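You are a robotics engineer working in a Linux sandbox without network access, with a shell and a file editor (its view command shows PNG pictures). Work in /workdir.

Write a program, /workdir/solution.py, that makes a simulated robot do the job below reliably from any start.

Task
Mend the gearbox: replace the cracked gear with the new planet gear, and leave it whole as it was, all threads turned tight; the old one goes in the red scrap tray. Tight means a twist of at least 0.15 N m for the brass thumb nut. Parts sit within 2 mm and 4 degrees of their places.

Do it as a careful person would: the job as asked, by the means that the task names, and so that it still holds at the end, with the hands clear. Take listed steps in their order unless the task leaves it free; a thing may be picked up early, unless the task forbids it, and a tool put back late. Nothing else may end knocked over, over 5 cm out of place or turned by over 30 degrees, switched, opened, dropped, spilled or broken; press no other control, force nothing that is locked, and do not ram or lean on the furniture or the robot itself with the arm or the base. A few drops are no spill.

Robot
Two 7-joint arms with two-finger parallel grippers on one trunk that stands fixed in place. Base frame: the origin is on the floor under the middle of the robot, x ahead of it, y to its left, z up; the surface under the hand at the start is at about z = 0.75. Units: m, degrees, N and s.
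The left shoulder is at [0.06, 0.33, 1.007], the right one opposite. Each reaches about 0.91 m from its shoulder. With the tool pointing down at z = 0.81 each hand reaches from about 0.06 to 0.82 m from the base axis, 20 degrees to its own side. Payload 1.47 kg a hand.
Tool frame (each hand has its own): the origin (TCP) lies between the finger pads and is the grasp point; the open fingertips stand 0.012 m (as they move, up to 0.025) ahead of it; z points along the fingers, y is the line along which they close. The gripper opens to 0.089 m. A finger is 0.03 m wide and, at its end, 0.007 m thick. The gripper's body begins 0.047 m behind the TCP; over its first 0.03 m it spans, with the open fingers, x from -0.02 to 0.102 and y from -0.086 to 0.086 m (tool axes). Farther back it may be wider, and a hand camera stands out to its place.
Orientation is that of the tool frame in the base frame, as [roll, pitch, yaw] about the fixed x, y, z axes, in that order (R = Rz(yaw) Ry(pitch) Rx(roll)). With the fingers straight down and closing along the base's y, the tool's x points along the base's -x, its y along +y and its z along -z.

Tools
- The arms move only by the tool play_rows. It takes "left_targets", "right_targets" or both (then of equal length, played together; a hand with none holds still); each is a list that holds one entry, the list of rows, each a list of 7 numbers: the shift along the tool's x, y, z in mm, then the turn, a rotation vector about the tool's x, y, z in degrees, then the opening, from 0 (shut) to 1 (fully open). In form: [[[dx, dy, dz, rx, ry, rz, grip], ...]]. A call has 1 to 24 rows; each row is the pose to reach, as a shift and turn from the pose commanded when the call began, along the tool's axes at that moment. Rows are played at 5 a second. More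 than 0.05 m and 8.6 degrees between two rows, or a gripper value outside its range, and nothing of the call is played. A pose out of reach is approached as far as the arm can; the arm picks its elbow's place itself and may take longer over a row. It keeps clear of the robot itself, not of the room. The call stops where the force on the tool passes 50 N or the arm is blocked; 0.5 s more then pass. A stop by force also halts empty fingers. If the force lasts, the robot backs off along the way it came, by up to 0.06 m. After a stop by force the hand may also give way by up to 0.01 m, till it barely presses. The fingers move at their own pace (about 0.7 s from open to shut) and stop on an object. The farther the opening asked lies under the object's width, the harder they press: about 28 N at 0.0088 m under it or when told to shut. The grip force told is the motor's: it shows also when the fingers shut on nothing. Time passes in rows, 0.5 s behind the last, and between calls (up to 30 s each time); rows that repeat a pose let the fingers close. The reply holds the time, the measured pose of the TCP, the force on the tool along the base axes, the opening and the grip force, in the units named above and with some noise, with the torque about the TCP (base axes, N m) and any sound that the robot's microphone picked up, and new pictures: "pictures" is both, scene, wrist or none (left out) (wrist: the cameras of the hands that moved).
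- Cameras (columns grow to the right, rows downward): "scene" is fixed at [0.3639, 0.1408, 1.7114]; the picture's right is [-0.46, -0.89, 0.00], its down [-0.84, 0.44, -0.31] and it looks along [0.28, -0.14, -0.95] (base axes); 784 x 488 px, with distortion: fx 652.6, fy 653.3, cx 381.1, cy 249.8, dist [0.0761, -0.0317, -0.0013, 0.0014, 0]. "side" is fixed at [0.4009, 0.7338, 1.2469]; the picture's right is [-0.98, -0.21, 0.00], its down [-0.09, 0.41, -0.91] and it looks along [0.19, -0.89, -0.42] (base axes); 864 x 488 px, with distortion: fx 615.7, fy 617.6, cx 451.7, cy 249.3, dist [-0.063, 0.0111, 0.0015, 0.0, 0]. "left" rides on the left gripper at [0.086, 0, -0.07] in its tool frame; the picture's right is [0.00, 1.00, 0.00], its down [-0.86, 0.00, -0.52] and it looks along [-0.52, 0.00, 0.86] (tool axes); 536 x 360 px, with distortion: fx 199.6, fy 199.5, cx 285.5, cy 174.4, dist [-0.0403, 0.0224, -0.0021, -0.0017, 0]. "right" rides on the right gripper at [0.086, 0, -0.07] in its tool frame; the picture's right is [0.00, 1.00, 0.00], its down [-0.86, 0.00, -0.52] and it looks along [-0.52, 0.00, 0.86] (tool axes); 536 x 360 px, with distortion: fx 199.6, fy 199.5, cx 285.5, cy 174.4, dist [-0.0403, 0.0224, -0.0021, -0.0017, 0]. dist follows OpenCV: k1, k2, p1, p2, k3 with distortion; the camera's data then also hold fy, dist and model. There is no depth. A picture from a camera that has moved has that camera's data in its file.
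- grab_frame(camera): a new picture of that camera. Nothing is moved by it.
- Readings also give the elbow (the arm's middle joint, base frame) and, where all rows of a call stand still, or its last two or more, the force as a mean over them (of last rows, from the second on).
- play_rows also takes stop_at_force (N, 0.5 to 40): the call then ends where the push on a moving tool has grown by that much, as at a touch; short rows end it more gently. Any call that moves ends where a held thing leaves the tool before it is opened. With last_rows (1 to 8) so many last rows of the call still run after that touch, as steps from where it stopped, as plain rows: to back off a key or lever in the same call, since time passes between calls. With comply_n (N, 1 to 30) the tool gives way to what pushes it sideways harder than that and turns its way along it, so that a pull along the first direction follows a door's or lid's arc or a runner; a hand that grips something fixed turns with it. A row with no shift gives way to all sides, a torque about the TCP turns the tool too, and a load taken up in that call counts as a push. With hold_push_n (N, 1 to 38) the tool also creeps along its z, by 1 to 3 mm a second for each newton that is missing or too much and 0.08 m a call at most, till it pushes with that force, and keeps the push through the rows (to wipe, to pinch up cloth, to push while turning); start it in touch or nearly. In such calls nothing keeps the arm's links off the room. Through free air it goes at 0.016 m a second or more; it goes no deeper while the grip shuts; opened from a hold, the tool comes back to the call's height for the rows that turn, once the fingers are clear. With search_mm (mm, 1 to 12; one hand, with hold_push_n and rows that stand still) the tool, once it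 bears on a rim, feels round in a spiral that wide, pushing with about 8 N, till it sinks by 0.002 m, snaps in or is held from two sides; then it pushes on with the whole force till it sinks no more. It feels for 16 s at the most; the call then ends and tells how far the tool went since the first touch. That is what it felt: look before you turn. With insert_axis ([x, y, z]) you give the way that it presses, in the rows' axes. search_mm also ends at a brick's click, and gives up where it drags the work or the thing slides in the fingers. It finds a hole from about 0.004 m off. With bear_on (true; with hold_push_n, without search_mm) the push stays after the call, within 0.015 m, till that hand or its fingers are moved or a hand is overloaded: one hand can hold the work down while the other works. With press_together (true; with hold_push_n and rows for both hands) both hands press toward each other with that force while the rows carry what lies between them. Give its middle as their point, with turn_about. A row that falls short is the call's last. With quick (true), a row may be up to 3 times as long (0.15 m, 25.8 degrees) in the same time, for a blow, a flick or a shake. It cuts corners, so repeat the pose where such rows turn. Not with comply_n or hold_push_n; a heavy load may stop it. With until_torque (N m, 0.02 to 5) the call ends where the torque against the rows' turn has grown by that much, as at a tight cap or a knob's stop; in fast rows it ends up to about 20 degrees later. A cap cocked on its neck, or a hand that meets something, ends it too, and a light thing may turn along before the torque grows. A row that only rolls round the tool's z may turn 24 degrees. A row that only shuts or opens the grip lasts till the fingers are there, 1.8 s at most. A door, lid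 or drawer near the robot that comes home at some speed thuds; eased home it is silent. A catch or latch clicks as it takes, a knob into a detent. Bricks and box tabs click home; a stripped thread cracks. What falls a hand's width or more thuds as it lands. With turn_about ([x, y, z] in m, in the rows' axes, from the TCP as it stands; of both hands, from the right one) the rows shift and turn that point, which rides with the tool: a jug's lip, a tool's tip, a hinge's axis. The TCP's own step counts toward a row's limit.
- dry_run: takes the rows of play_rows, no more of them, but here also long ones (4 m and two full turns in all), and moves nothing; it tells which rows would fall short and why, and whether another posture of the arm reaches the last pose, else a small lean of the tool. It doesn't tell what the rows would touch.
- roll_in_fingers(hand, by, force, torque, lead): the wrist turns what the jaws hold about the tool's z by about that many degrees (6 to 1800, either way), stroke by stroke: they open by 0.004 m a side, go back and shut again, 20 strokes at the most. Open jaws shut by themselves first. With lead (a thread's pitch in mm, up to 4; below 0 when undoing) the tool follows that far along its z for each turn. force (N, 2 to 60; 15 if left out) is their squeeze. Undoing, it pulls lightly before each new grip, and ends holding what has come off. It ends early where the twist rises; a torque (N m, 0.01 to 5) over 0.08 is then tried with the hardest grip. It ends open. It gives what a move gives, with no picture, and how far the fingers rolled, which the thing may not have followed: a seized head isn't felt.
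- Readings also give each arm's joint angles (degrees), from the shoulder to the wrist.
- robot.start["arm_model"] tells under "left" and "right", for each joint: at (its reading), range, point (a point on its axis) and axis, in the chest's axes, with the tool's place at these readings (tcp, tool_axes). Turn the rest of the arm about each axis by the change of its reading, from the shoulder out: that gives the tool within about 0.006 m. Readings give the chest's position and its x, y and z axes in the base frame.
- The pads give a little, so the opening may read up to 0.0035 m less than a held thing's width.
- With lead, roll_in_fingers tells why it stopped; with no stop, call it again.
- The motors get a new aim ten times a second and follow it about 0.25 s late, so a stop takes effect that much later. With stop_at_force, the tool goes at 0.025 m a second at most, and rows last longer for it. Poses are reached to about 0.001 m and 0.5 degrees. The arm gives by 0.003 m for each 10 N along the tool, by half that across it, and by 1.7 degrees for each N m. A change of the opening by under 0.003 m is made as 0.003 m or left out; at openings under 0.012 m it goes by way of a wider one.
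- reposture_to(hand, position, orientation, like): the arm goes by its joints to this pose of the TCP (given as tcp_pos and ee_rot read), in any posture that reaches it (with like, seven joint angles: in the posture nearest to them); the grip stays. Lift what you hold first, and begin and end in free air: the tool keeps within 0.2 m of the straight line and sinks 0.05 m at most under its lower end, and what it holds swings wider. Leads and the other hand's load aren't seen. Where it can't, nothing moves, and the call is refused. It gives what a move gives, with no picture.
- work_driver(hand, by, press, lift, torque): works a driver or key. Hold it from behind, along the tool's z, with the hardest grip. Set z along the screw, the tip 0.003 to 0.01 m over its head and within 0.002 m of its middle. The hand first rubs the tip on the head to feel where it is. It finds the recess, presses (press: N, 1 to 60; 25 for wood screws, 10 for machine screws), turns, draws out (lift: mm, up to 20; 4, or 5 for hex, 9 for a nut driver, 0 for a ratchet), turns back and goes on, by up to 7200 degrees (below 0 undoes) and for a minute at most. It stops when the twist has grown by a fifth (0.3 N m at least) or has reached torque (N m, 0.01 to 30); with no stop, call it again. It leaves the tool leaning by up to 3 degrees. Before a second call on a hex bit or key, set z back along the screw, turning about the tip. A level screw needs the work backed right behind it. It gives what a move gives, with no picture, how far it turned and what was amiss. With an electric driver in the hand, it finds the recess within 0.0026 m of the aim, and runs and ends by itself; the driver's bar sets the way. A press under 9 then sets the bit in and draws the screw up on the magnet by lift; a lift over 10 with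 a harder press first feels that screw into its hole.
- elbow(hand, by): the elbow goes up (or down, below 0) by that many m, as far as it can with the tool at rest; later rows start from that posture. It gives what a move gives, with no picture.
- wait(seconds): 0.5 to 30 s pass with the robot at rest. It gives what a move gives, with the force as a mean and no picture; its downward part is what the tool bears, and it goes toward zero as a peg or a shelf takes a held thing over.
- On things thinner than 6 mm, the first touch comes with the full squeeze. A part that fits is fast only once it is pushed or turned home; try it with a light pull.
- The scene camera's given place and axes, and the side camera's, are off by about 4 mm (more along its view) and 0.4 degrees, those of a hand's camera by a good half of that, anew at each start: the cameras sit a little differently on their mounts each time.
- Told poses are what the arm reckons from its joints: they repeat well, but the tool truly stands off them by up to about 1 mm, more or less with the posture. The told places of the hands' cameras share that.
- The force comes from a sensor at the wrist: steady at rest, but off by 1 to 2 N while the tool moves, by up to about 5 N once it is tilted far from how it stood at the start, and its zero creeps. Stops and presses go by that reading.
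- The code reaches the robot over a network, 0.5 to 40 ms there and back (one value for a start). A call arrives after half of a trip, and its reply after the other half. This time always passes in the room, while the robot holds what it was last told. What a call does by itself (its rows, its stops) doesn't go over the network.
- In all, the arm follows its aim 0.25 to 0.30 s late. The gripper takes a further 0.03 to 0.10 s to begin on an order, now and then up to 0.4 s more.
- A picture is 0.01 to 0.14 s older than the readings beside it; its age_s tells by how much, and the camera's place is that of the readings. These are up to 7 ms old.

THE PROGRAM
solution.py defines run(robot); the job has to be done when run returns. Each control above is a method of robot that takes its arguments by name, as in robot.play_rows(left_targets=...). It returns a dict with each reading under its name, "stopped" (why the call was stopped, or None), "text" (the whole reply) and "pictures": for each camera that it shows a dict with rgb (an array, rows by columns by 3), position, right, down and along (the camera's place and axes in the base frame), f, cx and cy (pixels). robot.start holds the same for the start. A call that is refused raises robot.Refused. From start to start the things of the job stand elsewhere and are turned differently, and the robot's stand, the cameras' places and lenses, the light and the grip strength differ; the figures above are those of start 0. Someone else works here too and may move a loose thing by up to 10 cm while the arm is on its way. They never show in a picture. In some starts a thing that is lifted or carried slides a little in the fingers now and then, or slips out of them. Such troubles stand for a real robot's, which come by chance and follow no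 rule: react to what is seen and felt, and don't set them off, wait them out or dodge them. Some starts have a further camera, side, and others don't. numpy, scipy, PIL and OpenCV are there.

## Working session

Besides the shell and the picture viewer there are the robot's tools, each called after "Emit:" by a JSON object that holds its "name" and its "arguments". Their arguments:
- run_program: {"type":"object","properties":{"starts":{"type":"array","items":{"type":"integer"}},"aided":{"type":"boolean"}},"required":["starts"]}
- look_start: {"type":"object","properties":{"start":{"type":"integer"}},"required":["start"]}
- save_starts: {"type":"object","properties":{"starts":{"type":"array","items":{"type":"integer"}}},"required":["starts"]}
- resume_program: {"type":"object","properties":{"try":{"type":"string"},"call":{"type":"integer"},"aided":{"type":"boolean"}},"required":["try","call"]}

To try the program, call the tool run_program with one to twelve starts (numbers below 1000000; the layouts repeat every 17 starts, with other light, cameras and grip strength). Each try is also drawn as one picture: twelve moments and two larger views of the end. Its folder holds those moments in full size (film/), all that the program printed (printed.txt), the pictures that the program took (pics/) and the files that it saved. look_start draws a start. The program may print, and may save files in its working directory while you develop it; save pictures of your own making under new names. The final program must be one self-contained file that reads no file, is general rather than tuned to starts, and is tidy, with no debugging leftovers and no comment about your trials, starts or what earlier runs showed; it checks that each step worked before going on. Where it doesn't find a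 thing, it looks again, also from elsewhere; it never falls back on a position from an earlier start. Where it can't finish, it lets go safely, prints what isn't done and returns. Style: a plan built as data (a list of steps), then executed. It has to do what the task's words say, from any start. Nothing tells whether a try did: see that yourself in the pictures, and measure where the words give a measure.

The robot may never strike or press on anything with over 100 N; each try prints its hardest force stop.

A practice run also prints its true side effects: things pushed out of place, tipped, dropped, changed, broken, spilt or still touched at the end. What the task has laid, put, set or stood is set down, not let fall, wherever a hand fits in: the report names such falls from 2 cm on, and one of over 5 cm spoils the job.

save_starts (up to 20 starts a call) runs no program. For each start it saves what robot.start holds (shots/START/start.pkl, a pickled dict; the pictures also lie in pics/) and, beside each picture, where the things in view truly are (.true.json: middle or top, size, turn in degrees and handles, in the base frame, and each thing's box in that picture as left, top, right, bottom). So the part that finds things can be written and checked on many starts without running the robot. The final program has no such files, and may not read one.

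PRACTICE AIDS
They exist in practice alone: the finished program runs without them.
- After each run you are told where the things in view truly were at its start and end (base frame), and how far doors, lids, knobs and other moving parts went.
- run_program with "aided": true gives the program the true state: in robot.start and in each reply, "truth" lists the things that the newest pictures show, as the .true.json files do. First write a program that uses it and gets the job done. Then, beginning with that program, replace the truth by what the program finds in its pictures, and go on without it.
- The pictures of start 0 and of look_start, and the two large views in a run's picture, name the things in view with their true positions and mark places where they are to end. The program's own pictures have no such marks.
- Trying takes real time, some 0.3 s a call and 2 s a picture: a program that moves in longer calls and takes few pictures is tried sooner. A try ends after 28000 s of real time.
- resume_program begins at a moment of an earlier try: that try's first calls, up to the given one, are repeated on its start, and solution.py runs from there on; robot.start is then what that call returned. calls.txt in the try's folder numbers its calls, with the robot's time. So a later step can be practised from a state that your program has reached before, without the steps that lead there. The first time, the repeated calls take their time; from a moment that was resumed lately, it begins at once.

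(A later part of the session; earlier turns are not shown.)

```bash
cd /workdir && cat src/00_head.py src/40_arm.py src/50_bench.py
```

```text
"""Mend the planetary gearbox: swap its cracked gear for the new one and close it up again.

The job is the list that `make_plan` builds; `run` works through it. Lengths are in metres, angles in degrees.
"""
from collections import namedtuple
from contextlib import suppress
from functools import lru_cache
from itertools import islice

import cv2
import numpy as np
from scipy.optimize import least_squares
from scipy.spatial.transform import Rotation

# The parts. Heights in the gearbox are counted from the surface that it stands on.
BENCH_Z = 0.752
MOTOR_RADIUS, PLATE_RADIUS, PLATE_LOW, PLATE_TOP = 0.028, 0.060, 0.043, 0.049
RING_RADIUS, RING_WALL, RING_TEETH, RING_TOP = 0.056, 0.0503, 0.046, 0.069
EAR_CIRCLE, EAR_RADIUS = 0.065, 0.009
SUN_RADIUS, SUN_HUB = 0.014, 0.0065
STUD_CIRCLE, STUD_RADIUS, STUD_TOP, PIN_RADIUS, PIN_TOP = 0.030, 0.0025, 0.083, 0.004, 0.070
GEAR_RADIUS, GEAR_TEETH, TEETH_HEIGHT, GEAR_HEIGHT = 0.020, 18, 0.009, 0.020
HUB_RADIUS, BORE_RADIUS = 0.00885, 0.0042
COVER_HEIGHT, COVER_TOP, COVER_INNER, COVER_HOLE = 0.008, 0.078, 0.048, 0.0028
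BOSS_WIDTH, SPOKE_WIDTH = 0.0168, 0.011
NUT_RADIUS, NUT_HEIGHT, NUT_HOLE, NUT_TOP, THREAD_PITCH = 0.0114, 0.015, 0.0022, 0.093, 0.0008
COLLAR_RADIUS, COLLAR_HEIGHT = 0.0055, 0.005
TRAY_SIZE, TRAY_HEIGHT, TRAY_FLOOR = (0.100, 0.075), 0.022, 0.003

# Paints: hue, its spread, and the least saturation.
BLUE, GREEN, RED, ORANGE, BRASS = (232, 25, 0.22), (145, 35, 0.25), (3, 8, 0.45), (19, 8, 0.40), (43, 9, 0.52)
PINK, WARM, PALE = (0, 12, 0.15), (30, 30, 0.12), "pale"

TWIST = 0.2         # N m to which the nuts are tightened
PIN_OPENING = 0.28  # how far the fingers open for a part that sits on the pins

UP = np.array([0.0, 0.0, 1.0])


# ---------------------------------------------------------------- one arm

class Halt(Exception):
    """The job cannot go on."""


class Trapped(Halt):
    """A fallen part cannot be got at while the cover is on."""


    """A step went wrong in a way that another attempt may mend."""


@lru_cache(maxsize=4096)
def pointing_down(yaw, lean=0.0):
    """Tool axes with the fingers down and the camera behind them, looking along `yaw`; `lean` tips them ahead."""
    return Rotation.from_euler("xyz", [180, lean, 180 + yaw], degrees=True)


def eye_over(tip, yaw):
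    """Where the hand's camera is when the fingers point straight down."""
    return tip - 0.086 * unit(yaw) + UP * 0.095


def hand_gaps(points, tip, yaw, lean, opening):
    """How far each point is from the hand, which is taken as a few boxes that reach upward without end."""
    x, y, z = pointing_down(yaw, lean).inv().apply(points - tip).T
    jaw = opening * Arm.STROKE / 2
    boxes = [(-0.015, 0.015, jaw + 0.008, 0.0), (-0.015, 0.015, jaw + 0.018, 0.017), (-0.018, 0.018, jaw + 0.035, 0.04),
             (-0.02, 0.02, jaw + 0.05, 0.058), (-0.065, 0.07, 0.045, 0.1), (0.068, 0.105, 0.018, 0.072)]
    return np.min([np.linalg.norm([np.maximum(back - x, x - front).clip(0), (abs(y) - side).clip(0), (z + low).clip(0)], axis=0)
                   for back, front, side, low in boxes], axis=0)


class Arm:
    """Moves are given for the point between the fingertips, with the hand's yaw and lean."""
    STROKE, TIP = 0.0888, 0.025
    LINKS, WRIST_OFFSET, WRIST_HEIGHT = 0.649, 0.076, 0.272

    def __init__(self, robot, name, readings):
        self.robot, self.name, self.readings = robot, name, readings
        self.side = 1 if name == "left" else -1
        self.shoulder = np.array([0.06, 0.33 * self.side, 1.007])
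        self.mount = np.zeros(6)
        self.opening, self.parked, self.cramped = 1.0, False, False
        self.leans, self.most_swing = (0, 15), 180      # how far the hand may lean and roll; more swings the elbow out
        self.held, self.span = None, 0.0                # the part in the hand, and the fingers' width on it
        self.offset, self.shape = np.zeros(3), None     # its place and its surface, from the fingertips
        self.lag, self.upright = 0.0, 0.0               # its turn from the yaw, and the lean at which it is upright
        self.aim = (self.read("tcp_pos"), self.axes)    # the commanded pose, from which rows are counted

    # what it reads

    def read(self, what):
        return np.array(self.readings[f"{self.name}_{what}"], float)

    @property
    def axes(self):
        return Rotation.from_euler("xyz", self.read("ee_rot"), degrees=True)

    @property
    def tip(self):
        return self.read("tcp_pos") + self.axes.apply([0, 0, self.TIP])

    @property
    def lean(self):
        return float(self.read("ee_rot")[1])

    @property
    def yaw(self):
        """The hand's yaw, counted on through the wrist's whole range."""
        rough = self.yaw_at(self.tip, self.read("joint angles")[6] + 180)
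        return float(rough + wrap(self.read("ee_rot")[2] - 180 - rough))

    @property
    def width(self):
        return float(self.read("gripper_width"))

    @property
    def lowest(self):
        """Height of the fingers' lowest edge; they draw back a little as they open or shut."""
        drawn_back = np.interp(self.width, [0, 0.013, 0.023, 0.036, 0.053, 0.089], [0.7, 0, 0, 0.6, 2.8, 12.8]) / 1000
        return self.tip[2] + drawn_back - 0.015 * abs(np.sin(np.radians(self.lean)))

    # where it can go

    def yaw_at(self, point, swing):
        """The yaw at which the wrist is rolled `swing` degrees into its range of a little under one turn."""
        return heading(point - self.shoulder) + self.side * swing

    def swing(self, point, yaw):
        return (self.side * (yaw - heading(point - self.shoulder))) % 360

    def spans(self, point, yaw, lean, spare):
        """Whether the arm is long enough for a pose, with so much to spare."""
        along = pointing_down(yaw, lean).apply([0, 0, 1])
        wrist = point - self.WRIST_HEIGHT * along - self.shoulder
        return np.hypot(wrist @ along, np.linalg.norm(np.cross(wrist, along)) - self.WRIST_OFFSET) < self.LINKS - spare

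    def reaches(self, point, yaw, lean=0.0):
        margin = 12 + max(-1.2 * (lean + 10), 0.5 * (lean - 15), 0)
        wrist = point - self.WRIST_HEIGHT * pointing_down(yaw, lean).apply(UP)
        return self.spans(point, yaw, lean, 0.004) and margin <= self.swing(point, yaw) <= self.most_swing - margin and wrist[0] > 0.26

    def within_reach(self, point, yaw, lean=0.0, spare=0.004):
        """The point itself, or the nearest one toward the shoulder for which the arm is long enough."""
        nearer = (point - d * unit(heading(point - self.shoulder)) for d in np.arange(0, 0.5, 0.002))
        return next((p for p in nearer if self.spans(p, yaw, lean, spare)), point)

    # moving

    def play(self, rows, **options):
        """Play rows, and return the reply. Raises Again if the part in the hand is lost on the way."""
        reply = self.robot.play_rows(**{f"{self.name}_targets": [[[*map(float, row), self.opening] for row in rows]]}, **options)
        self.readings.update(reply)
        self.parked = False
        place, axes = self.aim
        self.aim = (place + axes.apply(np.array(rows[-1][:3]) / 1000), axes * Rotation.from_rotvec(rows[-1][3:], degrees=True))
        short = "out of reach" in reply["text"]
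        self.cramped |= short or abs(self.lean) > 17 or abs(self.read("joint angles")[0]) > 58
        if short or reply["stopped"] or "hold_push_n" in options or np.linalg.norm(self.read("tcp_pos") - self.aim[0]) > 0.005:
            self.follow(1.0)
        elif np.linalg.norm(self.read("force")) < 1.5:
            self.follow(0.15)
        if self.held and self.width < min(0.006, self.span / 2):
            part, self.held = self.held, None
            if not part.fitted:
                part.place, part.astray = self.grasp()[0], True
                part.fallen = part.place[2] > BENCH_Z + 0.025
            raise Again(f"{part.name} slipped out of the fingers")
        return reply

    def follow(self, share):
        """Draw the reckoning of the commanded pose toward the measured one."""
        place, axes = self.aim
        self.aim = (place + share * (self.read("tcp_pos") - place), axes * (axes.inv() * self.axes) ** share)

    def move(self, point, yaw=None, lean=None, step=0.03, **options):
        """Go straight to a pose, as far as the arm's length allows. Returns why the move was stopped, or None."""
        yaw = self.yaw if yaw is None else self.yaw_at(point, self.swing(point, yaw))
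        first = np.array([*self.tip, self.yaw, self.lean])
        last = np.array([*point, yaw, self.lean if lean is None else lean])
        count = int(max(np.linalg.norm((last - first)[:3]) / step, np.linalg.norm((last - first)[3:]) / 7.5)) + 1
        askew = abs(wrap(self.read("ee_rot")[0] - 180)) > 0.9
        poses = np.linspace(first, last, count + 1)[0 if askew else 1:]
        for leg in np.array_split(poses, (len(poses) - 1) // 24 + 1):
            tcp, back, rows = self.aim[0], self.aim[1].inv(), []
            for pose in leg:
                axes, tip = pointing_down(*pose[3:]), self.within_reach(pose[:3], *pose[3:], spare=0.001)
                shift = back.apply(tip - axes.apply([0, 0, self.TIP]) - tcp)
                rows.append([*1000 * shift, *(back * axes).as_rotvec(degrees=True)])
            stopped = self.play(rows, **options)["stopped"]
            if stopped or np.linalg.norm(self.tip - tip) > 0.01 or (axes.inv() * self.axes).magnitude() > np.radians(6):
                return stopped or "it fell short"
        return None

    def spin(self, by, rise=0.0, step=24.0, **options):
        """Roll about the fingers' axis, anticlockwise as seen from above."""
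        count = int(np.ceil(abs(by) / step))
        return self.play([[0, 0, -1000 * rise * f, 0, 0, -by * f] for f in np.arange(1, count + 1) / count], **options)["stopped"]

    def travel(self, point, yaw, lean=0.0):
        """Go through free air to a pose above the work: up first, about level, and with long rolls made near the robot."""
        if self.tip[2] < point[2] - 0.003:
            self.rise(point[2])
        if abs(self.lean) > 17:
            self.move(self.tip, lean=0)
        if abs(lean) > 17:
            self.travel(point, yaw)
        point = self.within_reach(point, yaw, lean)
        roll = self.yaw_at(point, self.swing(point, yaw)) - self.yaw
        spare = np.sign(roll) * (abs(roll) - 45) if abs(roll) > 60 and max(abs(lean), abs(self.lean)) < 2 else 0
        late = spare if point[0] < self.tip[0] else 0
        if spare and not late:
            self.spin(spare)
        stopped = self.move(point, yaw - late, lean)
        if late and not stopped:
            stopped = self.spin(late) or self.move(point, yaw, lean)
        if stopped:
            raise Again(f"the {self.name} hand did not get where it was sent")

    def rise(self, height, **options):
        """Go straight up out of the work, then in toward the shoulder if the arm is too short for more."""
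        tip, yaw, lean = self.tip, self.yaw, self.lean
        top = self.within_reach(at(tip, height), yaw, lean)
        if apart(top, tip) > 0 and height > tip[2] + 0.03:
            self.move(tip + UP * 0.025, **options)
        return self.move(top, **options)

    def lower(self, point, yaw, lean=0.0):
        """Come down to a pose, ready to stop at anything in the way."""
        for stage in ([point + UP * 0.02] if apart(point, self.tip) > 0.004 and self.tip[2] > point[2] + 0.03 else []) + [point]:
            if self.move(stage, yaw, lean, step=0.01, stop_at_force=6):
                raise Again(f"something was in the way of the {self.name} hand")

    def touch(self, point, yaw, lean=0.0, force=2.5):
        """Feel down toward a pose; tells whether something was met."""
        return bool(self.move(point, yaw, lean, step=0.001, stop_at_force=force))

    def grip(self, opening):
        self.opening = opening
        self.play([np.zeros(6)])

    def look(self):
        """A picture from the hand's camera, once the arm is at rest."""
        reply = self.play([np.zeros(6)] * 2, pictures="wrist")
        return View(reply["pictures"][self.name], self.mount)

    def glance(self):
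        """A picture without waiting, good for what the hand holds."""
        return View(self.robot.grab_frame(camera=self.name)["pictures"][self.name], self.mount)

    def reposture(self, point, yaw):
        """Go by the joints to a pose in free air, with the elbow in toward the trunk and away from what stands beside the robot."""
        with suppress(self.robot.Refused):
            self.readings.update(self.robot.reposture_to(
                hand=self.name, position=(point + UP * self.TIP).tolist(), orientation=[180.0, 0.0, float(wrap(180 + yaw))],
                like=[-15.0, -20.0, 30.0, 115.0, 10.0, 80.0, -160.0]))
        self.follow(1.0)
        self.cramped = False

    def tuck_elbow(self):
        self.reposture(self.tip, self.yaw)

    def park(self):
        """Stand by, high up in front of the shoulder."""
        if self.parked:
            return
        spot = self.shoulder + [0.32, -0.04 * self.side, 0.11]
        if abs(self.lean) > 17 and not self.held and self.tip[2] > BENCH_Z + NUT_TOP + 0.01:
            self.move(self.tip, lean=0)
        if self.tip[2] < BENCH_Z + 0.2:
            self.rise(BENCH_Z + 0.22)
        barred = abs(self.lean) > 2 and self.move(self.tip, lean=0)
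        if not barred and self.swing(self.tip, self.yaw) > 90:
            self.spin(self.yaw_at(self.tip, 45) - self.yaw)
        if barred or self.move(spot, self.yaw_at(spot, 35), 0):
            self.reposture(spot, self.yaw_at(spot, 35))
        self.parked = True

    # the part in the hand

    def seize(self, part, least=None, most=None):
        """Shut the fingers on a part, and check by their width that it is between them."""
        opening = self.opening
        self.grip(0.0)
        if not (least or part.width - 0.004) < self.width < (most or part.width + 0.002):
            self.grip(max(opening, part.opening))
            part.fitted, part.astray = False, part.astray or part.fitted
            raise Again(f"the fingers did not get hold of {part.name}")
        self.held, self.span, self.shape = part, self.width, self.axes.inv().apply(part.points() - self.tip)
        self.note_grasp(part.place, part.turn, part.tipped(self.yaw))

    def note_grasp(self, place, turn, tipped=0.0):
        self.offset, self.lag, self.upright = self.axes.inv().apply(place - self.tip), turn - self.yaw, self.lean + tipped

    def grasp(self):
        """Place and turn of the part in the hand."""
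        return self.tip + self.axes.apply(self.offset), self.yaw + self.lag

    def tip_for(self, place, yaw, lean=0.0):
        """Where the fingertips are when the part in the hand is at `place`."""
        return place - pointing_down(yaw, lean).apply(self.offset)

    def tip_over(self, spot, yaw, lean):
        """Where the fingertips are when they, or the part in the hand, come down on a spot."""
< truncated lines 307-333 >
... "second", "third")]
        self.cover, self.tray = Cover("the cover", BLUE), Tray("the scrap tray", RED)
        self.new_gear, self.old_gear = Gear("the new gear", ORANGE), Gear("the cracked gear", PALE)
        self.parts = [self.cover, *self.nuts, self.tray, self.new_gear, self.old_gear]
        self.grid = self.bare = self.clutter = None
        self.kept = {}              # bench places set aside for parts

    def stud(self, number, height):
        return studs_of(self.centre + UP * height, self.turn)[number]

    @property
    def ceiling(self):
        """Height at which the fingertips, and what they hold, pass over everything."""
        return self.centre[2] + NUT_TOP + 0.02

    def use(self, arm):
        for other in self.arms:
            if other is not arm:
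                other.park()
        return arm

    def fixed_view(self):
        return View(self.robot.grab_frame(camera="scene")["pictures"]["scene"])

    # room for the hand

    def bodies(self, but, step):
        """The paint and the surface points of the gearbox's pieces, and of all parts but one."""
        pins = [(STUD_CIRCLE, self.turn + 120 * k) for k in range(3)]
        planets = [pin for k, pin in enumerate(pins) if k != self.gap]
        pieces = {
            None: [Drum(MOTOR_RADIUS, 0, PLATE_LOW), Drum(PLATE_RADIUS, PLATE_LOW, PLATE_TOP),
                   *[Drum(r, PLATE_TOP, top, 0, *pin) for pin in pins for r, top in ((PIN_RADIUS, PIN_TOP), (STUD_RADIUS, STUD_TOP))]],
            GREEN: [Drum(RING_RADIUS, PLATE_TOP, RING_TOP, RING_WALL), Drum(RING_WALL, PLATE_TOP, PLATE_TOP + TEETH_HEIGHT, RING_TEETH),
                    *[Drum(EAR_RADIUS, PLATE_TOP, RING_TOP, 0, EAR_CIRCLE, self.ears + side) for side in (0, 180)]],
            BRASS: [Drum(SUN_RADIUS, PLATE_TOP, PLATE_TOP + TEETH_HEIGHT), Drum(SUN_HUB, PLATE_TOP, RING_TOP)],
            ORANGE: [Drum(d.radius, PLATE_TOP + d.low, PLATE_TOP + d.high, 0, *pin) for pin in planets for d in Gear.drums],
        }
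        return ([(paint, self.centre + surface(tuple(drums), step)) for paint, drums in pieces.items()]
                + [(p.paint, p.points(step)) for p in self.parts if p.place is not None and p is not but])

    def obstacles(self, but=None, step=0.004):
        return np.vstack([points for _, points in self.bodies(but, step)])

    def hidden(self, eye, points):
        """Which points the gearbox hides from a camera at `eye`."""
        behind = False
        for height in np.linspace(PLATE_TOP - 0.008, COVER_TOP, 4):
            share = (eye[2] - self.centre[2] - height) / (eye[2] - points[..., 2:])
            behind |= np.linalg.norm((eye + share * (points - eye) - self.centre)[..., :2], axis=-1) < PLATE_RADIUS + 0.004
        return behind

    def pose_cost(self, arm, tip, yaw, lean, opening, obstacles, wanted=0.012):
        """How awkward a pose down among the parts is; infinite if the hand cannot take it."""
        if not (arm.reaches(tip, yaw, lean) and arm.reaches(tip + UP * 0.025, yaw, lean)):
            return np.inf
        gap = hand_gaps(obstacles, tip, yaw, lean, opening).min()
        if gap <= wanted / 12:
            return np.inf
        near = self.grid[::4, ::4][self.clutter[::4, ::4]]
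        near = near[np.linalg.norm((near - tip)[:, :2], axis=1) < 0.14 + abs(lean) / 250]
        heights = (0.03, 0.1, 0.2) if abs(lean) > 17 else (0.1,)
        crowded = sum((hand_gaps(near + UP * z, tip, yaw, lean, opening) < 0.01).sum() for z in heights)
        return 2000 * max(wanted - gap, 0) + 0.5 * crowded

    def opening(self, arm, part):
        return part.opening + part.slack * (arm is not self.main)

    def best_grip(self, arm, part, lean):
        """The cheapest way for this arm to get down to a part with this lean, or None."""
        obstacles, grips = self.obstacles(but=part), []
        for yaw, tip, cost in part.grips():
            cost += lean + self.pose_cost(arm, tip + UP * part.ledge, yaw, lean, self.opening(arm, part), obstacles)
            cost += abs(arm.swing(tip, yaw) - (arm.swing(arm.tip, arm.yaw) if arm.held else part.swing)) / 50
            cost += 4 * self.hidden(eye_over(at(tip + 0.02 * unit(yaw), self.ceiling), yaw), tip - 0.02 * unit(yaw))
            grips.append(Grip(cost, arm, tip, yaw, lean))
        return min((grip for grip in grips if grip.cost < np.inf), key=lambda grip: grip.cost, default=None)

    def any_grip(self, part):
        """A level grip of the main hand if there is one, else the cheapest of all, or None."""
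        others = (self.best_grip(arm, part, lean) for arm in self.arms for lean in LEANS)
        return self.best_grip(self.main, part, 0) or min(
            filter(None, others), key=lambda grip: grip.cost + 10 * (grip.arm is not self.main), default=None)

    def free_spot(self, part, near, suits):
        """A bare place for the part, close to `near`, of which `suits` approves; None if there is none."""
        room = cv2.distanceTransform(self.bare.astype(np.uint8), cv2.DIST_L2, 5) * self.MAP_STEP
        spots = self.grid[::5, ::5][room[::5, ::5] > part.radius + 0.006]
        others = [(p.place, p.radius) for p in self.parts if p is not part and p.place is not None and not p.fitted]
        others += [(place, p.radius) for p, place in self.kept.items() if p is not part] + [(self.centre, PLATE_RADIUS + 0.015)]
        for margin in (0.03, 0.015):
            for spot in sorted(spots, key=lambda s: apart(s, near)):
                if all(apart(spot, place) > radius + part.radius + margin for place, radius in others) and suits(spot):
                    return spot
        return None

    def easy(self, arm, part, spot):
        """Whether the arm has room to spare for taking the part up from that spot."""
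        yaw = arm.yaw_at(spot, 30)
        tip = spot + UP * part.ledge + part.grip_circle * unit(yaw)
        return (arm.reaches(at(tip + 0.02 * unit(yaw), self.ceiling), yaw)
                and self.pose_cost(arm, tip, yaw, 0, part.opening, self.obstacles(but=part)) < 1)

    def put_cost(self, arm, spot, yaw, obstacles):
        """How awkward it is to put the part in the hand down; one that cannot be righted at once needs room for more turns."""
        lean = arm.held.put_lean(arm.upright, arm.leans)
        leans = {lean, *arm.leans} if arm is self.main and lean != arm.upright else {lean}
        opening = max(arm.held.opening, (arm.span + 0.01) / arm.STROKE)
        return sum(self.pose_cost(arm, arm.tip_over(spot, yaw, lean), yaw, lean, opening, obstacles) for lean in leans)

    # looking

    def overviews(self, arm):
        """Pictures of the bench from high up, from one side of the gearbox after another."""
        for ahead, across in [(0.03, 0.0), (-0.1, -0.11), (-0.22, 0.0), (-0.1, 0.11), (0.03, 0.16), (0.0, -0.2)]:
            under = self.centre + [ahead, across * arm.side, 0.22]
            yaw = arm.yaw_at(under, 30)
            self.use(arm).opening = 1.0
            arm.travel(under + 0.086 * unit(yaw), yaw)
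            yield arm.look()

    def map_bench(self, views):
        """Find the bare bench: the wide patches without edges that reach the robot's side of the gearbox."""
        seen = self.bare = False
        for view in views:
            plan = view.plan(self.centre, self.MAP_HALF, self.MAP_STEP)
            clear = plan.seen & view.clear(plan.points) & ~self.hidden(view.place, plan.points)
            light = np.log(cv2.GaussianBlur(plan.rgb, (0, 0), 1.0) + 15)
            smooth = clear & (morph(light, cv2.MORPH_GRADIENT, 1, cv2.MORPH_RECT).max(-1) < 0.11)
            _, labels, stats, _ = cv2.connectedComponentsWithStats(smooth.astype(np.uint8), connectivity=4)
            wide = (stats[:, cv2.CC_STAT_AREA] > 0.008 / self.MAP_STEP ** 2) & (stats[:, cv2.CC_STAT_LEFT] < 0.6 * len(labels))
            self.grid, self.bare, seen = plan.points, self.bare | (smooth & wide[labels]), seen | clear
        self.clutter = morph((seen & ~self.bare).astype(np.uint8), cv2.MORPH_OPEN, 4, cv2.MORPH_RECT) > 0

    def beyond(self, place, radius):
        """The part of the bench's map outside a circle."""
        return np.linalg.norm((self.grid - place)[..., :2], axis=-1) > radius

    def before_clutter(self, eye, points):
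        """Which points a camera at `eye` sees against things that are no part of the job."""
        share = (eye[2] - self.centre[2]) / (eye[2] - points[..., 2:]).clip(0.001)
        cells = ((eye + share * (points - eye) - self.grid[0, 0]) / self.MAP_STEP).clip(0, len(self.grid) - 1).astype(int)
        return self.clutter[cells[..., 1], cells[..., 0]]

    def hints(self, part, view):
        """Places on the bench where a picture may show the part, other than those of the nuts and gears that are known."""
        others = [p for p in (*self.nuts, self.new_gear, self.old_gear) if p is not part and part is not self.tray]
        taken = [p.place for p in others if p.place is not None]
        return [hint for hint in part.hints(view, self.centre, 0.35)
                if np.linalg.norm((self.grid[self.bare] - hint)[:, :2], axis=1).min() < 0.06
                and not self.hidden(view.place, hint + UP * part.height) and all(apart(hint, p) > 0.015 for p in taken)]

    def look_closely(self, part, guess):
        """Measure a part near a guess, with the hand that would take it. Returns the picture and whether it was there."""
        known, part.place = part.place, at(guess, self.centre[2])
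        nearest = min(self.arms, key=lambda arm: apart(arm.shoulder, guess))
        _, arm, tip, yaw, lean = self.any_grip(part) or Grip(0, nearest, part.place, nearest.yaw_at(guess, 30), 0)
        guess, part.place = part.place, known
        self.use(arm).opening = max(part.opening, 0.4)
        for ahead in (0.02, -0.03):
            arm.travel(at(tip + ahead * unit(yaw), self.ceiling), yaw, lean)
            view = arm.look()
            found = part.measure(view, guess, 0.018)
            if found:
                part.place, part.turn = found
                break
        return view, found is not None

    def locate(self, part):
        """Find a loose part afresh: where it was last, else wherever a wider picture hints at it. Returns a close picture."""
        last, tried = part.place, []
        first, found = self.look_closely(part, last)
        if found:
            return first

        def pictures():
            yield first
            yield from islice(self.overviews(self.main), 6 if part is self.tray else 2)

        for view in pictures():
            for hint in sorted(self.hints(part, view), key=lambda h: apart(h, last)):
                if apart(hint, last) < 0.14 and all(apart(hint, other) > 0.015 for other in tried):
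                    tried.append(hint)
                    close, found = self.look_closely(part, hint)
                    if found:
                        return close
        part.astray = part is not self.tray
        raise Again(f"{part.name} is not where it was")

    # handling parts on the bench

    def passing_height(self, arm):
        """Height of the fingertips at which the part in the hand just clears the gearbox."""
        hanging = max(np.linalg.norm(arm.shape[:, ::2], axis=1).max(), 0.015) if arm.held.astray else max(arm.offset[2], 0.004)
        return self.obstacles(but=arm.held)[:, 2].max() + 0.008 + hanging

    def take(self, part, grip):
        """Take a part off the bench: feel for what lies beside the grip, and shut the fingers just above that."""
        _, arm, tip, yaw, lean = grip
        ledge = tip + UP * (part.ledge + 0.015 * np.sin(np.radians(lean)))
        self.use(arm).opening = self.opening(arm, part)
        arm.travel(at(ledge, self.ceiling), yaw, lean)
        arm.lower(ledge + UP * 0.005, yaw, lean)
        if arm.touch(ledge - UP * 0.006, yaw, lean):
            part.place = at(part.place, arm.lowest - part.ledge)
            ledge = at(ledge, arm.tip[2])
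        arm.move(ledge + UP * part.clearance, yaw, lean)
        arm.seize(part)
        overhang = EAR_CIRCLE + EAR_RADIUS + part.radius - apart(part.place, self.centre)
        if overhang > 0:    # it may reach under the gearbox, and must come out before it goes up
            arm.move(arm.tip + UP * 0.018)
            arm.move(arm.tip + (overhang + 0.003) * unit(heading(part.place - self.centre)), step=0.01, stop_at_force=6)

    def set_down(self, arm, spot):
        """Put the part in the hand down, as upright as can be, with a yaw that leaves the hand room and needs little roll."""
        part, lean = arm.held, arm.held.put_lean(arm.upright, arm.leans)
        obstacles, swing = self.obstacles(but=part), arm.swing(arm.tip, arm.yaw)
        costs = {yaw: self.put_cost(arm, spot, yaw, obstacles) for yaw in range(0, 360, 5)}
        yaw = min(costs, key=lambda yaw: costs[yaw] + abs(arm.swing(spot, yaw) - swing) / 30)
        if costs[yaw] == np.inf:
            raise Again(f"the {arm.name} hand has no room to put {part.name} down")
        tip = arm.tip_over(spot, yaw, lean)
        arm.travel(at(tip, self.passing_height(arm)), yaw, lean)
        if costs[yaw] < 8 and not part.astray:
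            arm.move(tip + UP * 0.03, yaw, lean)
        try:
            arm.lower(tip + UP * (0.025 if part.astray else 0.008), yaw, lean)
        except Again:
            self.bare &= self.beyond(spot, 0.02)
            raise
        if not arm.touch(tip - UP * 0.008, yaw, lean):
            raise Again(f"{part.name} met nothing to stand on")
        arm.release()
        arm.rise(self.ceiling)

    def put_aside(self, arm, takers=()):
        """Put the part in the hand on a free place nearby, from which the main arm and `takers` can take it."""
        part, obstacles = arm.held, self.obstacles(but=arm.held)

        def suits(spot):
            yaws = (arm.yaw_at(spot, swing) for swing in (30, 180, 135, 225, 90, 270))
            return (all(self.easy(taker, part, spot) for taker in (self.main, *takers))
                    and any(self.put_cost(arm, spot, yaw, obstacles) < 3 for yaw in yaws))

        way_out = self.centre + 0.08 * unit(heading(arm.tip - self.centre)) + [-0.05, 0, 0]
        spot = self.free_spot(part, self.kept.get(part, way_out), suits)
        if spot is None:
            raise Halt(f"there is no room to put {part.name} down")
        self.set_down(arm, spot)

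    def fetch(self, part):
        """Get a loose part into the main hand, held level; what lies too far off is first brought nearer."""
        if part.astray:
            raise (Trapped if part.covered else Halt)(f"no hand can get at {part.name}")
        for _ in range(3):
            self.locate(part)
            grip = self.any_grip(part)
            if grip is None:
                part.astray = True
                break
            self.take(part, grip)
            if grip.arm is self.main and grip.lean == 0:
                return
            self.put_aside(grip.arm)
        raise Again(f"{part.name} is hard to get at")
```

```bash
cd /workdir && sed -n 265,275p src/40_arm.py; sed -n 1,22p src/50_bench.py; cat src/55_stray.py src/56_retrieve.py
```

```text
        return place - pointing_down(yaw, lean).apply(self.offset)

    def tip_over(self, spot, yaw, lean):
        """Where the fingertips are when they, or the part in the hand, come down on a spot."""
        shape = pointing_down(yaw, lean).apply(self.shape)
        return spot - at(shape.mean(0), min(shape[:, 2].min(), -0.015 * abs(np.sin(np.radians(lean)))))

    def release(self):
        part, self.held = self.held, None
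        (part.place, part.turn), part.fallen = self.grasp(), False
        self.grip(max(part.opening, (self.span + 0.01) / self.STROKE))

# ---------------------------------------------------------------- the bench and what stands on it

Grip = namedtuple("Grip", "cost arm tip yaw lean")
LEANS = (0, 5, 10, 15)


class Workshop:
    """Both arms and all that is known about the gearbox, the loose parts and the room around them."""
    MAP_HALF, MAP_STEP = 0.32, 0.002

    def __init__(self, robot):
        self.robot = robot
        readings = dict(robot.start)
        self.arms = [Arm(robot, name, readings) for name in ("left", "right")]
        self.main = self.arms[0]
        self.centre = None          # on the bench, under the middle of the gearbox
        self.turn = self.ears = 0.0
        self.gap = None             # number of the pin whose gear is cracked
        self.nuts = [Nut(f"the {which} nut", BRASS) for which in ("first", "second", "third")]
        self.cover, self.tray = Cover("the cover", BLUE), Tray("the scrap tray", RED)
        self.new_gear, self.old_gear = Gear("the new gear", ORANGE), Gear("the cracked gear", PALE)

# ---------------------------------------------------------------- finding a part that has fallen

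def votes_for(paint, view, rgb, size):
    """How each pixel speaks for (up to 1) or against (down to -1) a part of that paint, with a radius of `size` pixels."""
    hue, saturation, value = cv2.split(cv2.cvtColor(rgb / 255, cv2.COLOR_RGB2HSV))
    if paint == PALE:
        grey = rgb.mean(-1) * (saturation < 0.3) + 1
        ground = cv2.blur(morph(grey, cv2.MORPH_OPEN, 1.3 * size), (int(size),) * 2).clip(view.bench_grey)
        return morph(np.where(grey > 1, (6 * np.log(grey / ground) - 1).clip(-0.4, 1), -1), cv2.MORPH_CLOSE, 0.2 * size)
    tint = saturation * (3 - 2 * abs(wrap(hue - paint[0])) / paint[1]).clip(0, 1) * (value > 0.06)
    ground = cv2.medianBlur((255 * tint.clip(0, 1)).astype(np.uint8), 2 * int(2.5 * size) + 1) / 255
    votes = (8 * ((tint - ground) / (0.7 - ground).clip(0.2) - 0.25)).clip(-1, 1)
    if paint == BLUE:
        return votes
    glare = glaring(rgb) * (cv2.blur(rgb.min(-1), (int(5 * size),) * 2) < 170)
    halo = (6 * cv2.GaussianBlur(1.0 * (rgb.min(-1) > 235), (0, 0), 0.4 * size)).clip(0, 1)
    return glare + (1 - glare) * votes * (1 - halo)


class Sight:
    """What one picture says about a part near `centre`, on a grid of cells square to the line of sight."""

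    def __init__(self, shop, view, centre, half, cell, part, bodies, fine=3):
        along = centre - view.place
        right = np.cross(view.axes[:, 1], along)
        self.axes = np.array([v / np.linalg.norm(v) for v in (right, np.cross(along, right), along)]).T
        self.eye, self.scale, self.size = view.place, np.linalg.norm(along) / cell, 2 * int(half / cell)
        ticks = ((np.arange(self.size * fine) + 0.5) / fine - self.size / 2) * cell
        points = centre + np.stack(np.meshgrid(ticks, ticks), -1) @ self.axes[:, :2].T
        rgb, seen = view.sample(points)

        def in_cells(image):
            image = cv2.resize((image * seen * view.clear(points)).astype(np.float32), (self.size,) * 2, interpolation=cv2.INTER_AREA)
            return np.pad(image[1:-1, 1:-1], 1).ravel()

        bore = part.bore / cell * fine
        darker = morph(cv2.GaussianBlur(brightness(rgb), (0, 0), 0.4 * bore), cv2.MORPH_BLACKHAT, 1.7 * bore)
        self.spots = in_cells(np.tanh(2 * darker) - 0.4)
        votes = votes_for(part.paint, view, rgb, part.radius / cell * fine)
        self.votes = in_cells(np.minimum(votes, ~shop.before_clutter(view.place, points)))
        self.depth = np.full(self.size ** 2, np.inf)
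        for paint, body in bodies:
            cells, _, depth = self.cells(body)
            np.minimum.at(self.depth, cells, depth)
            if paint in (part.paint, PALE):
                self.votes[cells] = self.votes[cells].clip(max=0)

    def cells(self, points):
        """The cell in which each point lies, whether no known body hides it, and its depth."""
        x, y, depth = np.moveaxis((points - self.eye) @ self.axes, -1, 0)
        column, row = ((v / depth * self.scale + self.size / 2).clip(0, self.size - 1).astype(int) for v in (x, y))
        cells = row * self.size + column
        return cells, depth < self.depth[cells] + 0.002, depth

    def blobs(self, points, radius):
        """How much the picture has a patch of the part's paint, of a radius in cells, at each point."""
        paint = self.votes.clip(0).reshape(self.size, self.size)
        cells, visible, _ = self.cells(points)
        return (cv2.GaussianBlur(paint, (0, 0), 0.5 * radius) - cv2.GaussianBlur(paint, (0, 0), 1.5 * radius)).ravel()[cells] * visible

    def outlines(self, clouds):
        """For each cloud of points, the sum of the votes of the cells in which it would show."""
        cells, visible, _ = self.cells(clouds)
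        covered = np.zeros((len(clouds), self.size ** 2), np.float32)
        np.put_along_axis(covered, cells * visible, 1, axis=1)
        return covered @ self.votes

    def bores(self, mouths):
        """For each pair of ends of a bore, how well a dark spot shows at the one that faces the camera."""
        cells, visible, depth = self.cells(mouths)
        facing = (depth[:, ::-1] - depth) / np.linalg.norm(mouths[0, 0] - mouths[0, 1])
        return (self.spots[cells] * visible * (2 * facing - 0.4).clip(0, 1)).sum(1)


def likely_places(shop, part, views, near):
    """Where, on the bench round `near` or on the gearbox, the pictures agree on a patch of the part's paint."""
    cell, ticks = 0.0025, np.arange(-0.25, 0.25, 0.004)
    points = shop.centre + np.stack(np.meshgrid(ticks, ticks, np.arange(0.008, 0.105, 0.008)), -1).reshape(-1, 3)
    on_gearbox = points[np.linalg.norm((points - shop.centre)[:, :2], axis=1) < PLATE_RADIUS + 0.7 * part.radius]
    on_bench = points[points[:, 2] < shop.centre[2] + part.radius + 0.006] + at(near - shop.centre, 0)
    points, bodies = np.vstack([on_gearbox, on_bench]), shop.bodies(part, 0.0012)
    score = sum(Sight(shop, view, at(near, shop.centre[2]), 0.3, cell, part, bodies, fine=1).blobs(points, part.radius / cell) for view in views)
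    for _ in range(4):
        best = points[np.argmax(score)]
        score[np.linalg.norm(points - best, axis=1) < 1.5 * part.radius] = -np.inf
        yield best


def fit_pose(shop, part, views, guess):
    """The resting pose near `guess` that best fits the pictures: how well it does, the part's place, and its rotation."""
    bulk, cell, half = part.drums[0], 0.0009 + 0.04 * part.radius, 1.4 * part.radius + 0.015
    middle, size = UP * (bulk.low + bulk.high) / 2, 2 * int(half / cell)
    shape, mouths = surface(part.drums, cell) - middle, np.outer([0, part.height], UP) - middle
    face, bodies = surface((bulk._replace(low=0, high=0),), cell), shop.bodies(part, 0.75 * cell)
    sights = [Sight(shop, view, guess, half, cell, part, bodies) for view in views]
    area = np.pi * (bulk.radius ** 2 - bulk.inner ** 2) / cell ** 2

    def voxels(points):
        return tuple(np.moveaxis(((points - guess) / cell + size / 2).clip(0, size - 1).astype(int), -1, 0))

    solid, around = np.zeros((size,) * 3, bool), np.vstack([points for _, points in bodies])
    if part.seat is not None:
        around = around[(np.linalg.norm((around - part.seat)[:, :2], axis=1) > part.radius) | (around[:, 2] < part.seat[2] - 0.001)]
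    solid[voxels(around)] = True
    solid = np.pad(solid[1:-1, 1:-1, 1:-1], 1)

    def merit(poses, weight=1.0):
        """A pose is a place, a rotation vector, and a number for how much blur thickens the outline.

        What faces upward is lit best, and of a pale part little else shows.
        """
        places, axes = poses[:, None, :3], Rotation.from_rotvec(poses[:, 3:6]).as_matrix().transpose(0, 2, 1)
        growth = 1 + cell * (0.7 * np.tanh(poses[:, 6:, None]) - 0.4) / [bulk.radius, bulk.radius, (bulk.high - bulk.low) / 2]
        clouds, thick = places + shape @ axes, places + (shape * growth) @ axes + UP * 0.0012
        seen = np.mean([sight.outlines(thick) / area + 0.4 * sight.bores(places + mouths @ axes) for sight in sights], 0)
        if part.paint == PALE:
            upward = axes[:, 2, 2]
            top = places + (face * growth + np.sign(upward)[:, None, None] * (UP * bulk.high - middle)) @ axes
            seen += 0.35 * abs(upward) * np.mean([sight.outlines(top) / area for sight in sights], 0)
        low = clouds[..., 2].min(1)
        sunk, raised = (shop.centre[2] - 0.002 - low).clip(0), (low - guess[2] + part.height / 2) / part.radius
        return seen - 100 * sunk - 0.11 * weight * raised - 3 * solid[voxels(0.9 * clouds + 0.1 * places)].mean(1)

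    random = np.random.default_rng(0)
    poses = np.hstack([np.tile(guess, (48, 1)), Rotation.from_quat(random.normal(size=(48, 4))).as_rotvec(), np.zeros((48, 1))])
    scores, steps = merit(poses), np.repeat([0.003 + 0.05 * part.radius, 0.45, 1.5], [3, 3, 1])
    for count, spread in enumerate(np.geomspace(1, 0.05, 48)):
        kept = np.argsort(-scores)[:48 >> count // 12]
        tries = np.tile(poses[kept], (192 // len(kept), 1)) + spread * steps * random.normal(size=(192, 7))
        poses, scores = np.vstack([poses[kept], tries]), np.concatenate([scores[kept], merit(tries)])
        best = scores.reshape(-1, len(kept)).argmax(0) * len(kept) + np.arange(len(kept))
        poses, scores = poses[best], scores[best]
    pose = poses[np.argmax(scores)]
    rotation = Rotation.from_rotvec(pose[3:6])
    return merit(pose[None], weight=0)[0], pose[:3] - rotation.apply(middle), rotation


def survey(shop, point):
    """Pictures of a place from four sides; of one on the bench, from sides where the gearbox does not hide it."""
    arm, views, height = shop.use(shop.main), [], shop.ceiling + 0.01
    arm.opening, point = 1.0, np.minimum(point, shop.centre + [0.1, 1, 1])
    yaws = [arm.yaw_at(point, swing) for swing in range(30, 301, 15)]
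    open_sides = [yaw for yaw in yaws if not shop.hidden(eye_over(at(point - 0.035 * unit(yaw), height), yaw), point)]
    if len(open_sides) > 3 and point[2] < shop.centre[2] + PLATE_LOW:
        yaws = open_sides
    for index in np.linspace(0, len(yaws) - 1, 4).round().astype(int)[::-1 if arm.swing(arm.tip, arm.yaw) > 180 else 1]:
        arm.travel(at(point - 0.035 * unit(yaws[index]), height), yaws[index])
        views.append(arm.look())
    return views


def find_stray(shop, part):
    """Look for a fallen part, first where it was lost, and learn how it lies. Tells whether it was found."""
    for near in [part.place, *(shop.centre + np.array([[-0.12, 0, 0], [0, 0.15, 0], [0.05, -0.15, 0], [-0.25, 0, 0]]))]:
        views = survey(shop, near)
        fits = [fit_pose(shop, part, views, guess) for guess in likely_places(shop, part, views, near)]
        score, place, rotation = max(fits, key=lambda fit: fit[0])
        middle = place + rotation.apply(UP * part.height / 2)
        if score < 0.15:
            continue
        if score < 0.3 or apart(middle, near) > 0.02:
            views += survey(shop, middle)
        second_score, place, rotation = fit_pose(shop, part, views, middle)
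        if max(score, second_score) > 0.3:
            part.lay(place, rotation)
            part.confirm(views)
            return True
    return False

# ---------------------------------------------------------------- picking it up again

Pinch = namedtuple("Pinch", "cost arm tip yaw lean width")


def pinches(shop, arm, part):
    """All ways for the pads to meet a piece of a fallen part, priced by the hold and by how far they can right it."""
    shifts = np.array([(x, 0, depth) for x in (0, -5, 5, -9, 9, -12, 12, -14, 14) for depth in (-2, 0, 2, 5, 8, 12)]) / 1000
    for drum in part.handles():
        line = part.posed(drum.off * unit(drum.heading) + np.outer(np.linspace(drum.low, drum.high, 11), UP))
        for yaw in heading(part.axis) + np.arange(0, 360, 10):
            skew, tipped = abs(part.axis @ unit(yaw + 90)), part.tipped(yaw)
            width = 2 * drum.radius * np.sqrt(1 - skew ** 2) + skew * (drum.high - drum.low)
            for lean in range(arm.leans[0], arm.leans[1] + 1, 5) if skew < 0.75 else []:
                axes, put = pointing_down(yaw, lean).as_matrix(), part.put_lean(lean + tipped, arm.leans)
                x, _, z = np.moveaxis((line - line[5]) @ axes - shifts[:, None], -1, 0)
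                hold = ((abs(x) < 0.0147) & (z < -0.0005)).mean(1) * (drum.high - drum.low)
                corner = shifts[:, 2] * np.cos(np.radians(put)) + (0.015 + np.sign(put) * shifts[:, 0]) * abs(np.sin(np.radians(put)))
                drop, left = (corner - drum.radius).clip(0) + (corner - part.radius).clip(0), abs(lean + tipped - put)
                cost = (0.1 / hold.clip(0.001) + 700 * abs(shifts[:, 0]) + 1500 * drop + 150 * skew ** 2 + 50 * drum.off
                        + 0.1 * (abs(lean) + abs(put)) + 0.8 * left + 20 * (left > 106)
                        + 12 * part.tried(yaw, lean) + 60 * (arm is not shop.main))
                tips = line[5] + shifts @ axes.T
                above = tips[:, 2] - 0.015 * abs(np.sin(np.radians(lean))) > shop.centre[2] + 0.001
                for k in np.flatnonzero(above & (hold > 0.003)):
                    yield Pinch(cost[k], arm, tips[k], yaw, lean, width)


def best_pinch(shop, part):
    """The best pinch for which the hand has room, with the width to which it opens; None if there is none."""
    own, best, least = part.points(0.002), None, np.inf
    obstacles, close = shop.obstacles(but=part), shop.obstacles(but=part, step=0.0015)
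    close = close[np.linalg.norm(close - own.mean(0), axis=1) < part.radius + 0.03]
    for cost, arm, tip, yaw, lean, width in sorted((p for arm in shop.arms for p in pinches(shop, arm, part)), key=lambda p: p.cost):
        if cost > least:
            break
        pose, tight = (tip, yaw, lean), (width + 0.002) / arm.STROKE
        for every in (101, 11, 1):
            room = hand_gaps(close[::every], *pose, tight).min(initial=0.013)
            total = cost + 2000 * (0.013 - room) + 0.04 / (room + 0.001) if room else np.inf
            if total >= least:
                break
        else:
            opening, back = tight + room / arm.STROKE, pointing_down(yaw, lean).apply(-UP)
            beside = own[(abs((own - tip) @ unit(yaw + 90)) > width / 2 + 0.003) | ((own - tip) @ back > 0.045)]
            if arm.reaches(*pose) and hand_gaps(beside, *pose, opening).min(initial=1) > 0.0015:
                way = [tip, *(tip + 0.04 * back + UP * height for height in (0, 0.025, 0.05))]
                costs = [shop.pose_cost(arm, point, yaw, lean, opening, obstacles, wanted=0) for point in way]
                if total + max(costs) < least:
                    best, least = Pinch(cost, arm, tip, yaw, lean, opening * arm.STROKE), total + max(costs)
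    return best


def take_stray(shop, part, pinch):
    """Go in along the fingers, shut them, and draw the part out: upward from the gearbox, backward from the bench."""
    _, arm, tip, yaw, lean, width = pinch
    back = pointing_down(yaw, lean).apply(-UP)
    shop.use(arm).opening = width / arm.STROKE
    arm.travel(at(tip + 0.04 * back, shop.ceiling + 0.02), yaw, lean)
    arm.lower(tip + 0.04 * back, yaw, lean)
    arm.move(tip + 0.008 * back, yaw, lean, step=0.01, stop_at_force=4)
    if arm.touch(tip, yaw, lean, force=3):
        arm.move(arm.tip + 0.001 * back, yaw, lean)
    arm.seize(part, 0.004, width - 0.001)
    if arm.move(arm.tip + 0.04 * (UP if tip[2] > shop.centre[2] + PLATE_TOP else back), yaw, lean, step=0.005, stop_at_force=12):
        arm.release()
        raise Again(f"{part.name} sticks")


def settle_gear(shop, gear):
    """Feel how far a gear has slid down its pin; one that has not reached the plate is taken out again."""
    arm, (tip, yaw) = shop.use(shop.main), hub_grip(shop, gear)
    arm.opening = PIN_OPENING
    arm.travel(at(tip, shop.ceiling), yaw)
    if not arm.touch(tip - UP * 0.008, yaw):
        raise Again(f"{gear.name} is not on its pin")
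    height = arm.lowest - TEETH_HEIGHT - gear.seat[2]
    arm.rise(shop.ceiling)
    if height < 0.002:
        gear.stand(gear.seat, fitted=True)
    else:
        gear.lay(gear.seat + UP * height, Rotation.identity())
        lift_out(shop, gear, tip + UP * height, yaw)
        shop.put_aside(arm)


def retrieve(shop, part):
    """See to a fallen part till it stands upright on the bench or is where it belongs; one out of reach stays astray."""
    for _ in range(12):
        if not find_stray(shop, part):
            part.covered = shop.cover.fitted
            if part.covered:
                return
            raise Halt(f"{part.name} is nowhere to be seen")
        upright = part.axis[2] > 0.94
        in_tray = shop.tray.place is not None and shop.tray.inside(part.points().mean(0))
        if isinstance(part, Gear) and part.on_pin():
            settle_gear(shop, part)
        elif upright and part.seat is not None and apart(part.place, part.seat) < 0.003 and -0.008 < (part.place - part.seat)[2] < 0.0035:
            part.stand(part.seat, fitted=True)
        elif in_tray and part is shop.old_gear and not (part.fallen and len(part.pinched) < 3 and best_pinch(shop, part)):
            part.stand(part.place)
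        elif upright and part.place[2] < shop.centre[2] + 0.0035 and not in_tray and shop.any_grip(part):
            part.stand(at(part.place, shop.centre[2]))
        else:
            pinch = best_pinch(shop, part)
            if pinch is None:
                part.covered = shop.cover.fitted
                return
            part.pinched.append((pinch.yaw, pinch.lean, part.axis[2]))
            take_stray(shop, part, pinch)
            shop.put_aside(pinch.arm)
        if not part.astray:
            return
        clear_hands(shop)
    raise Halt(f"{part.name} does not stay upright")
```

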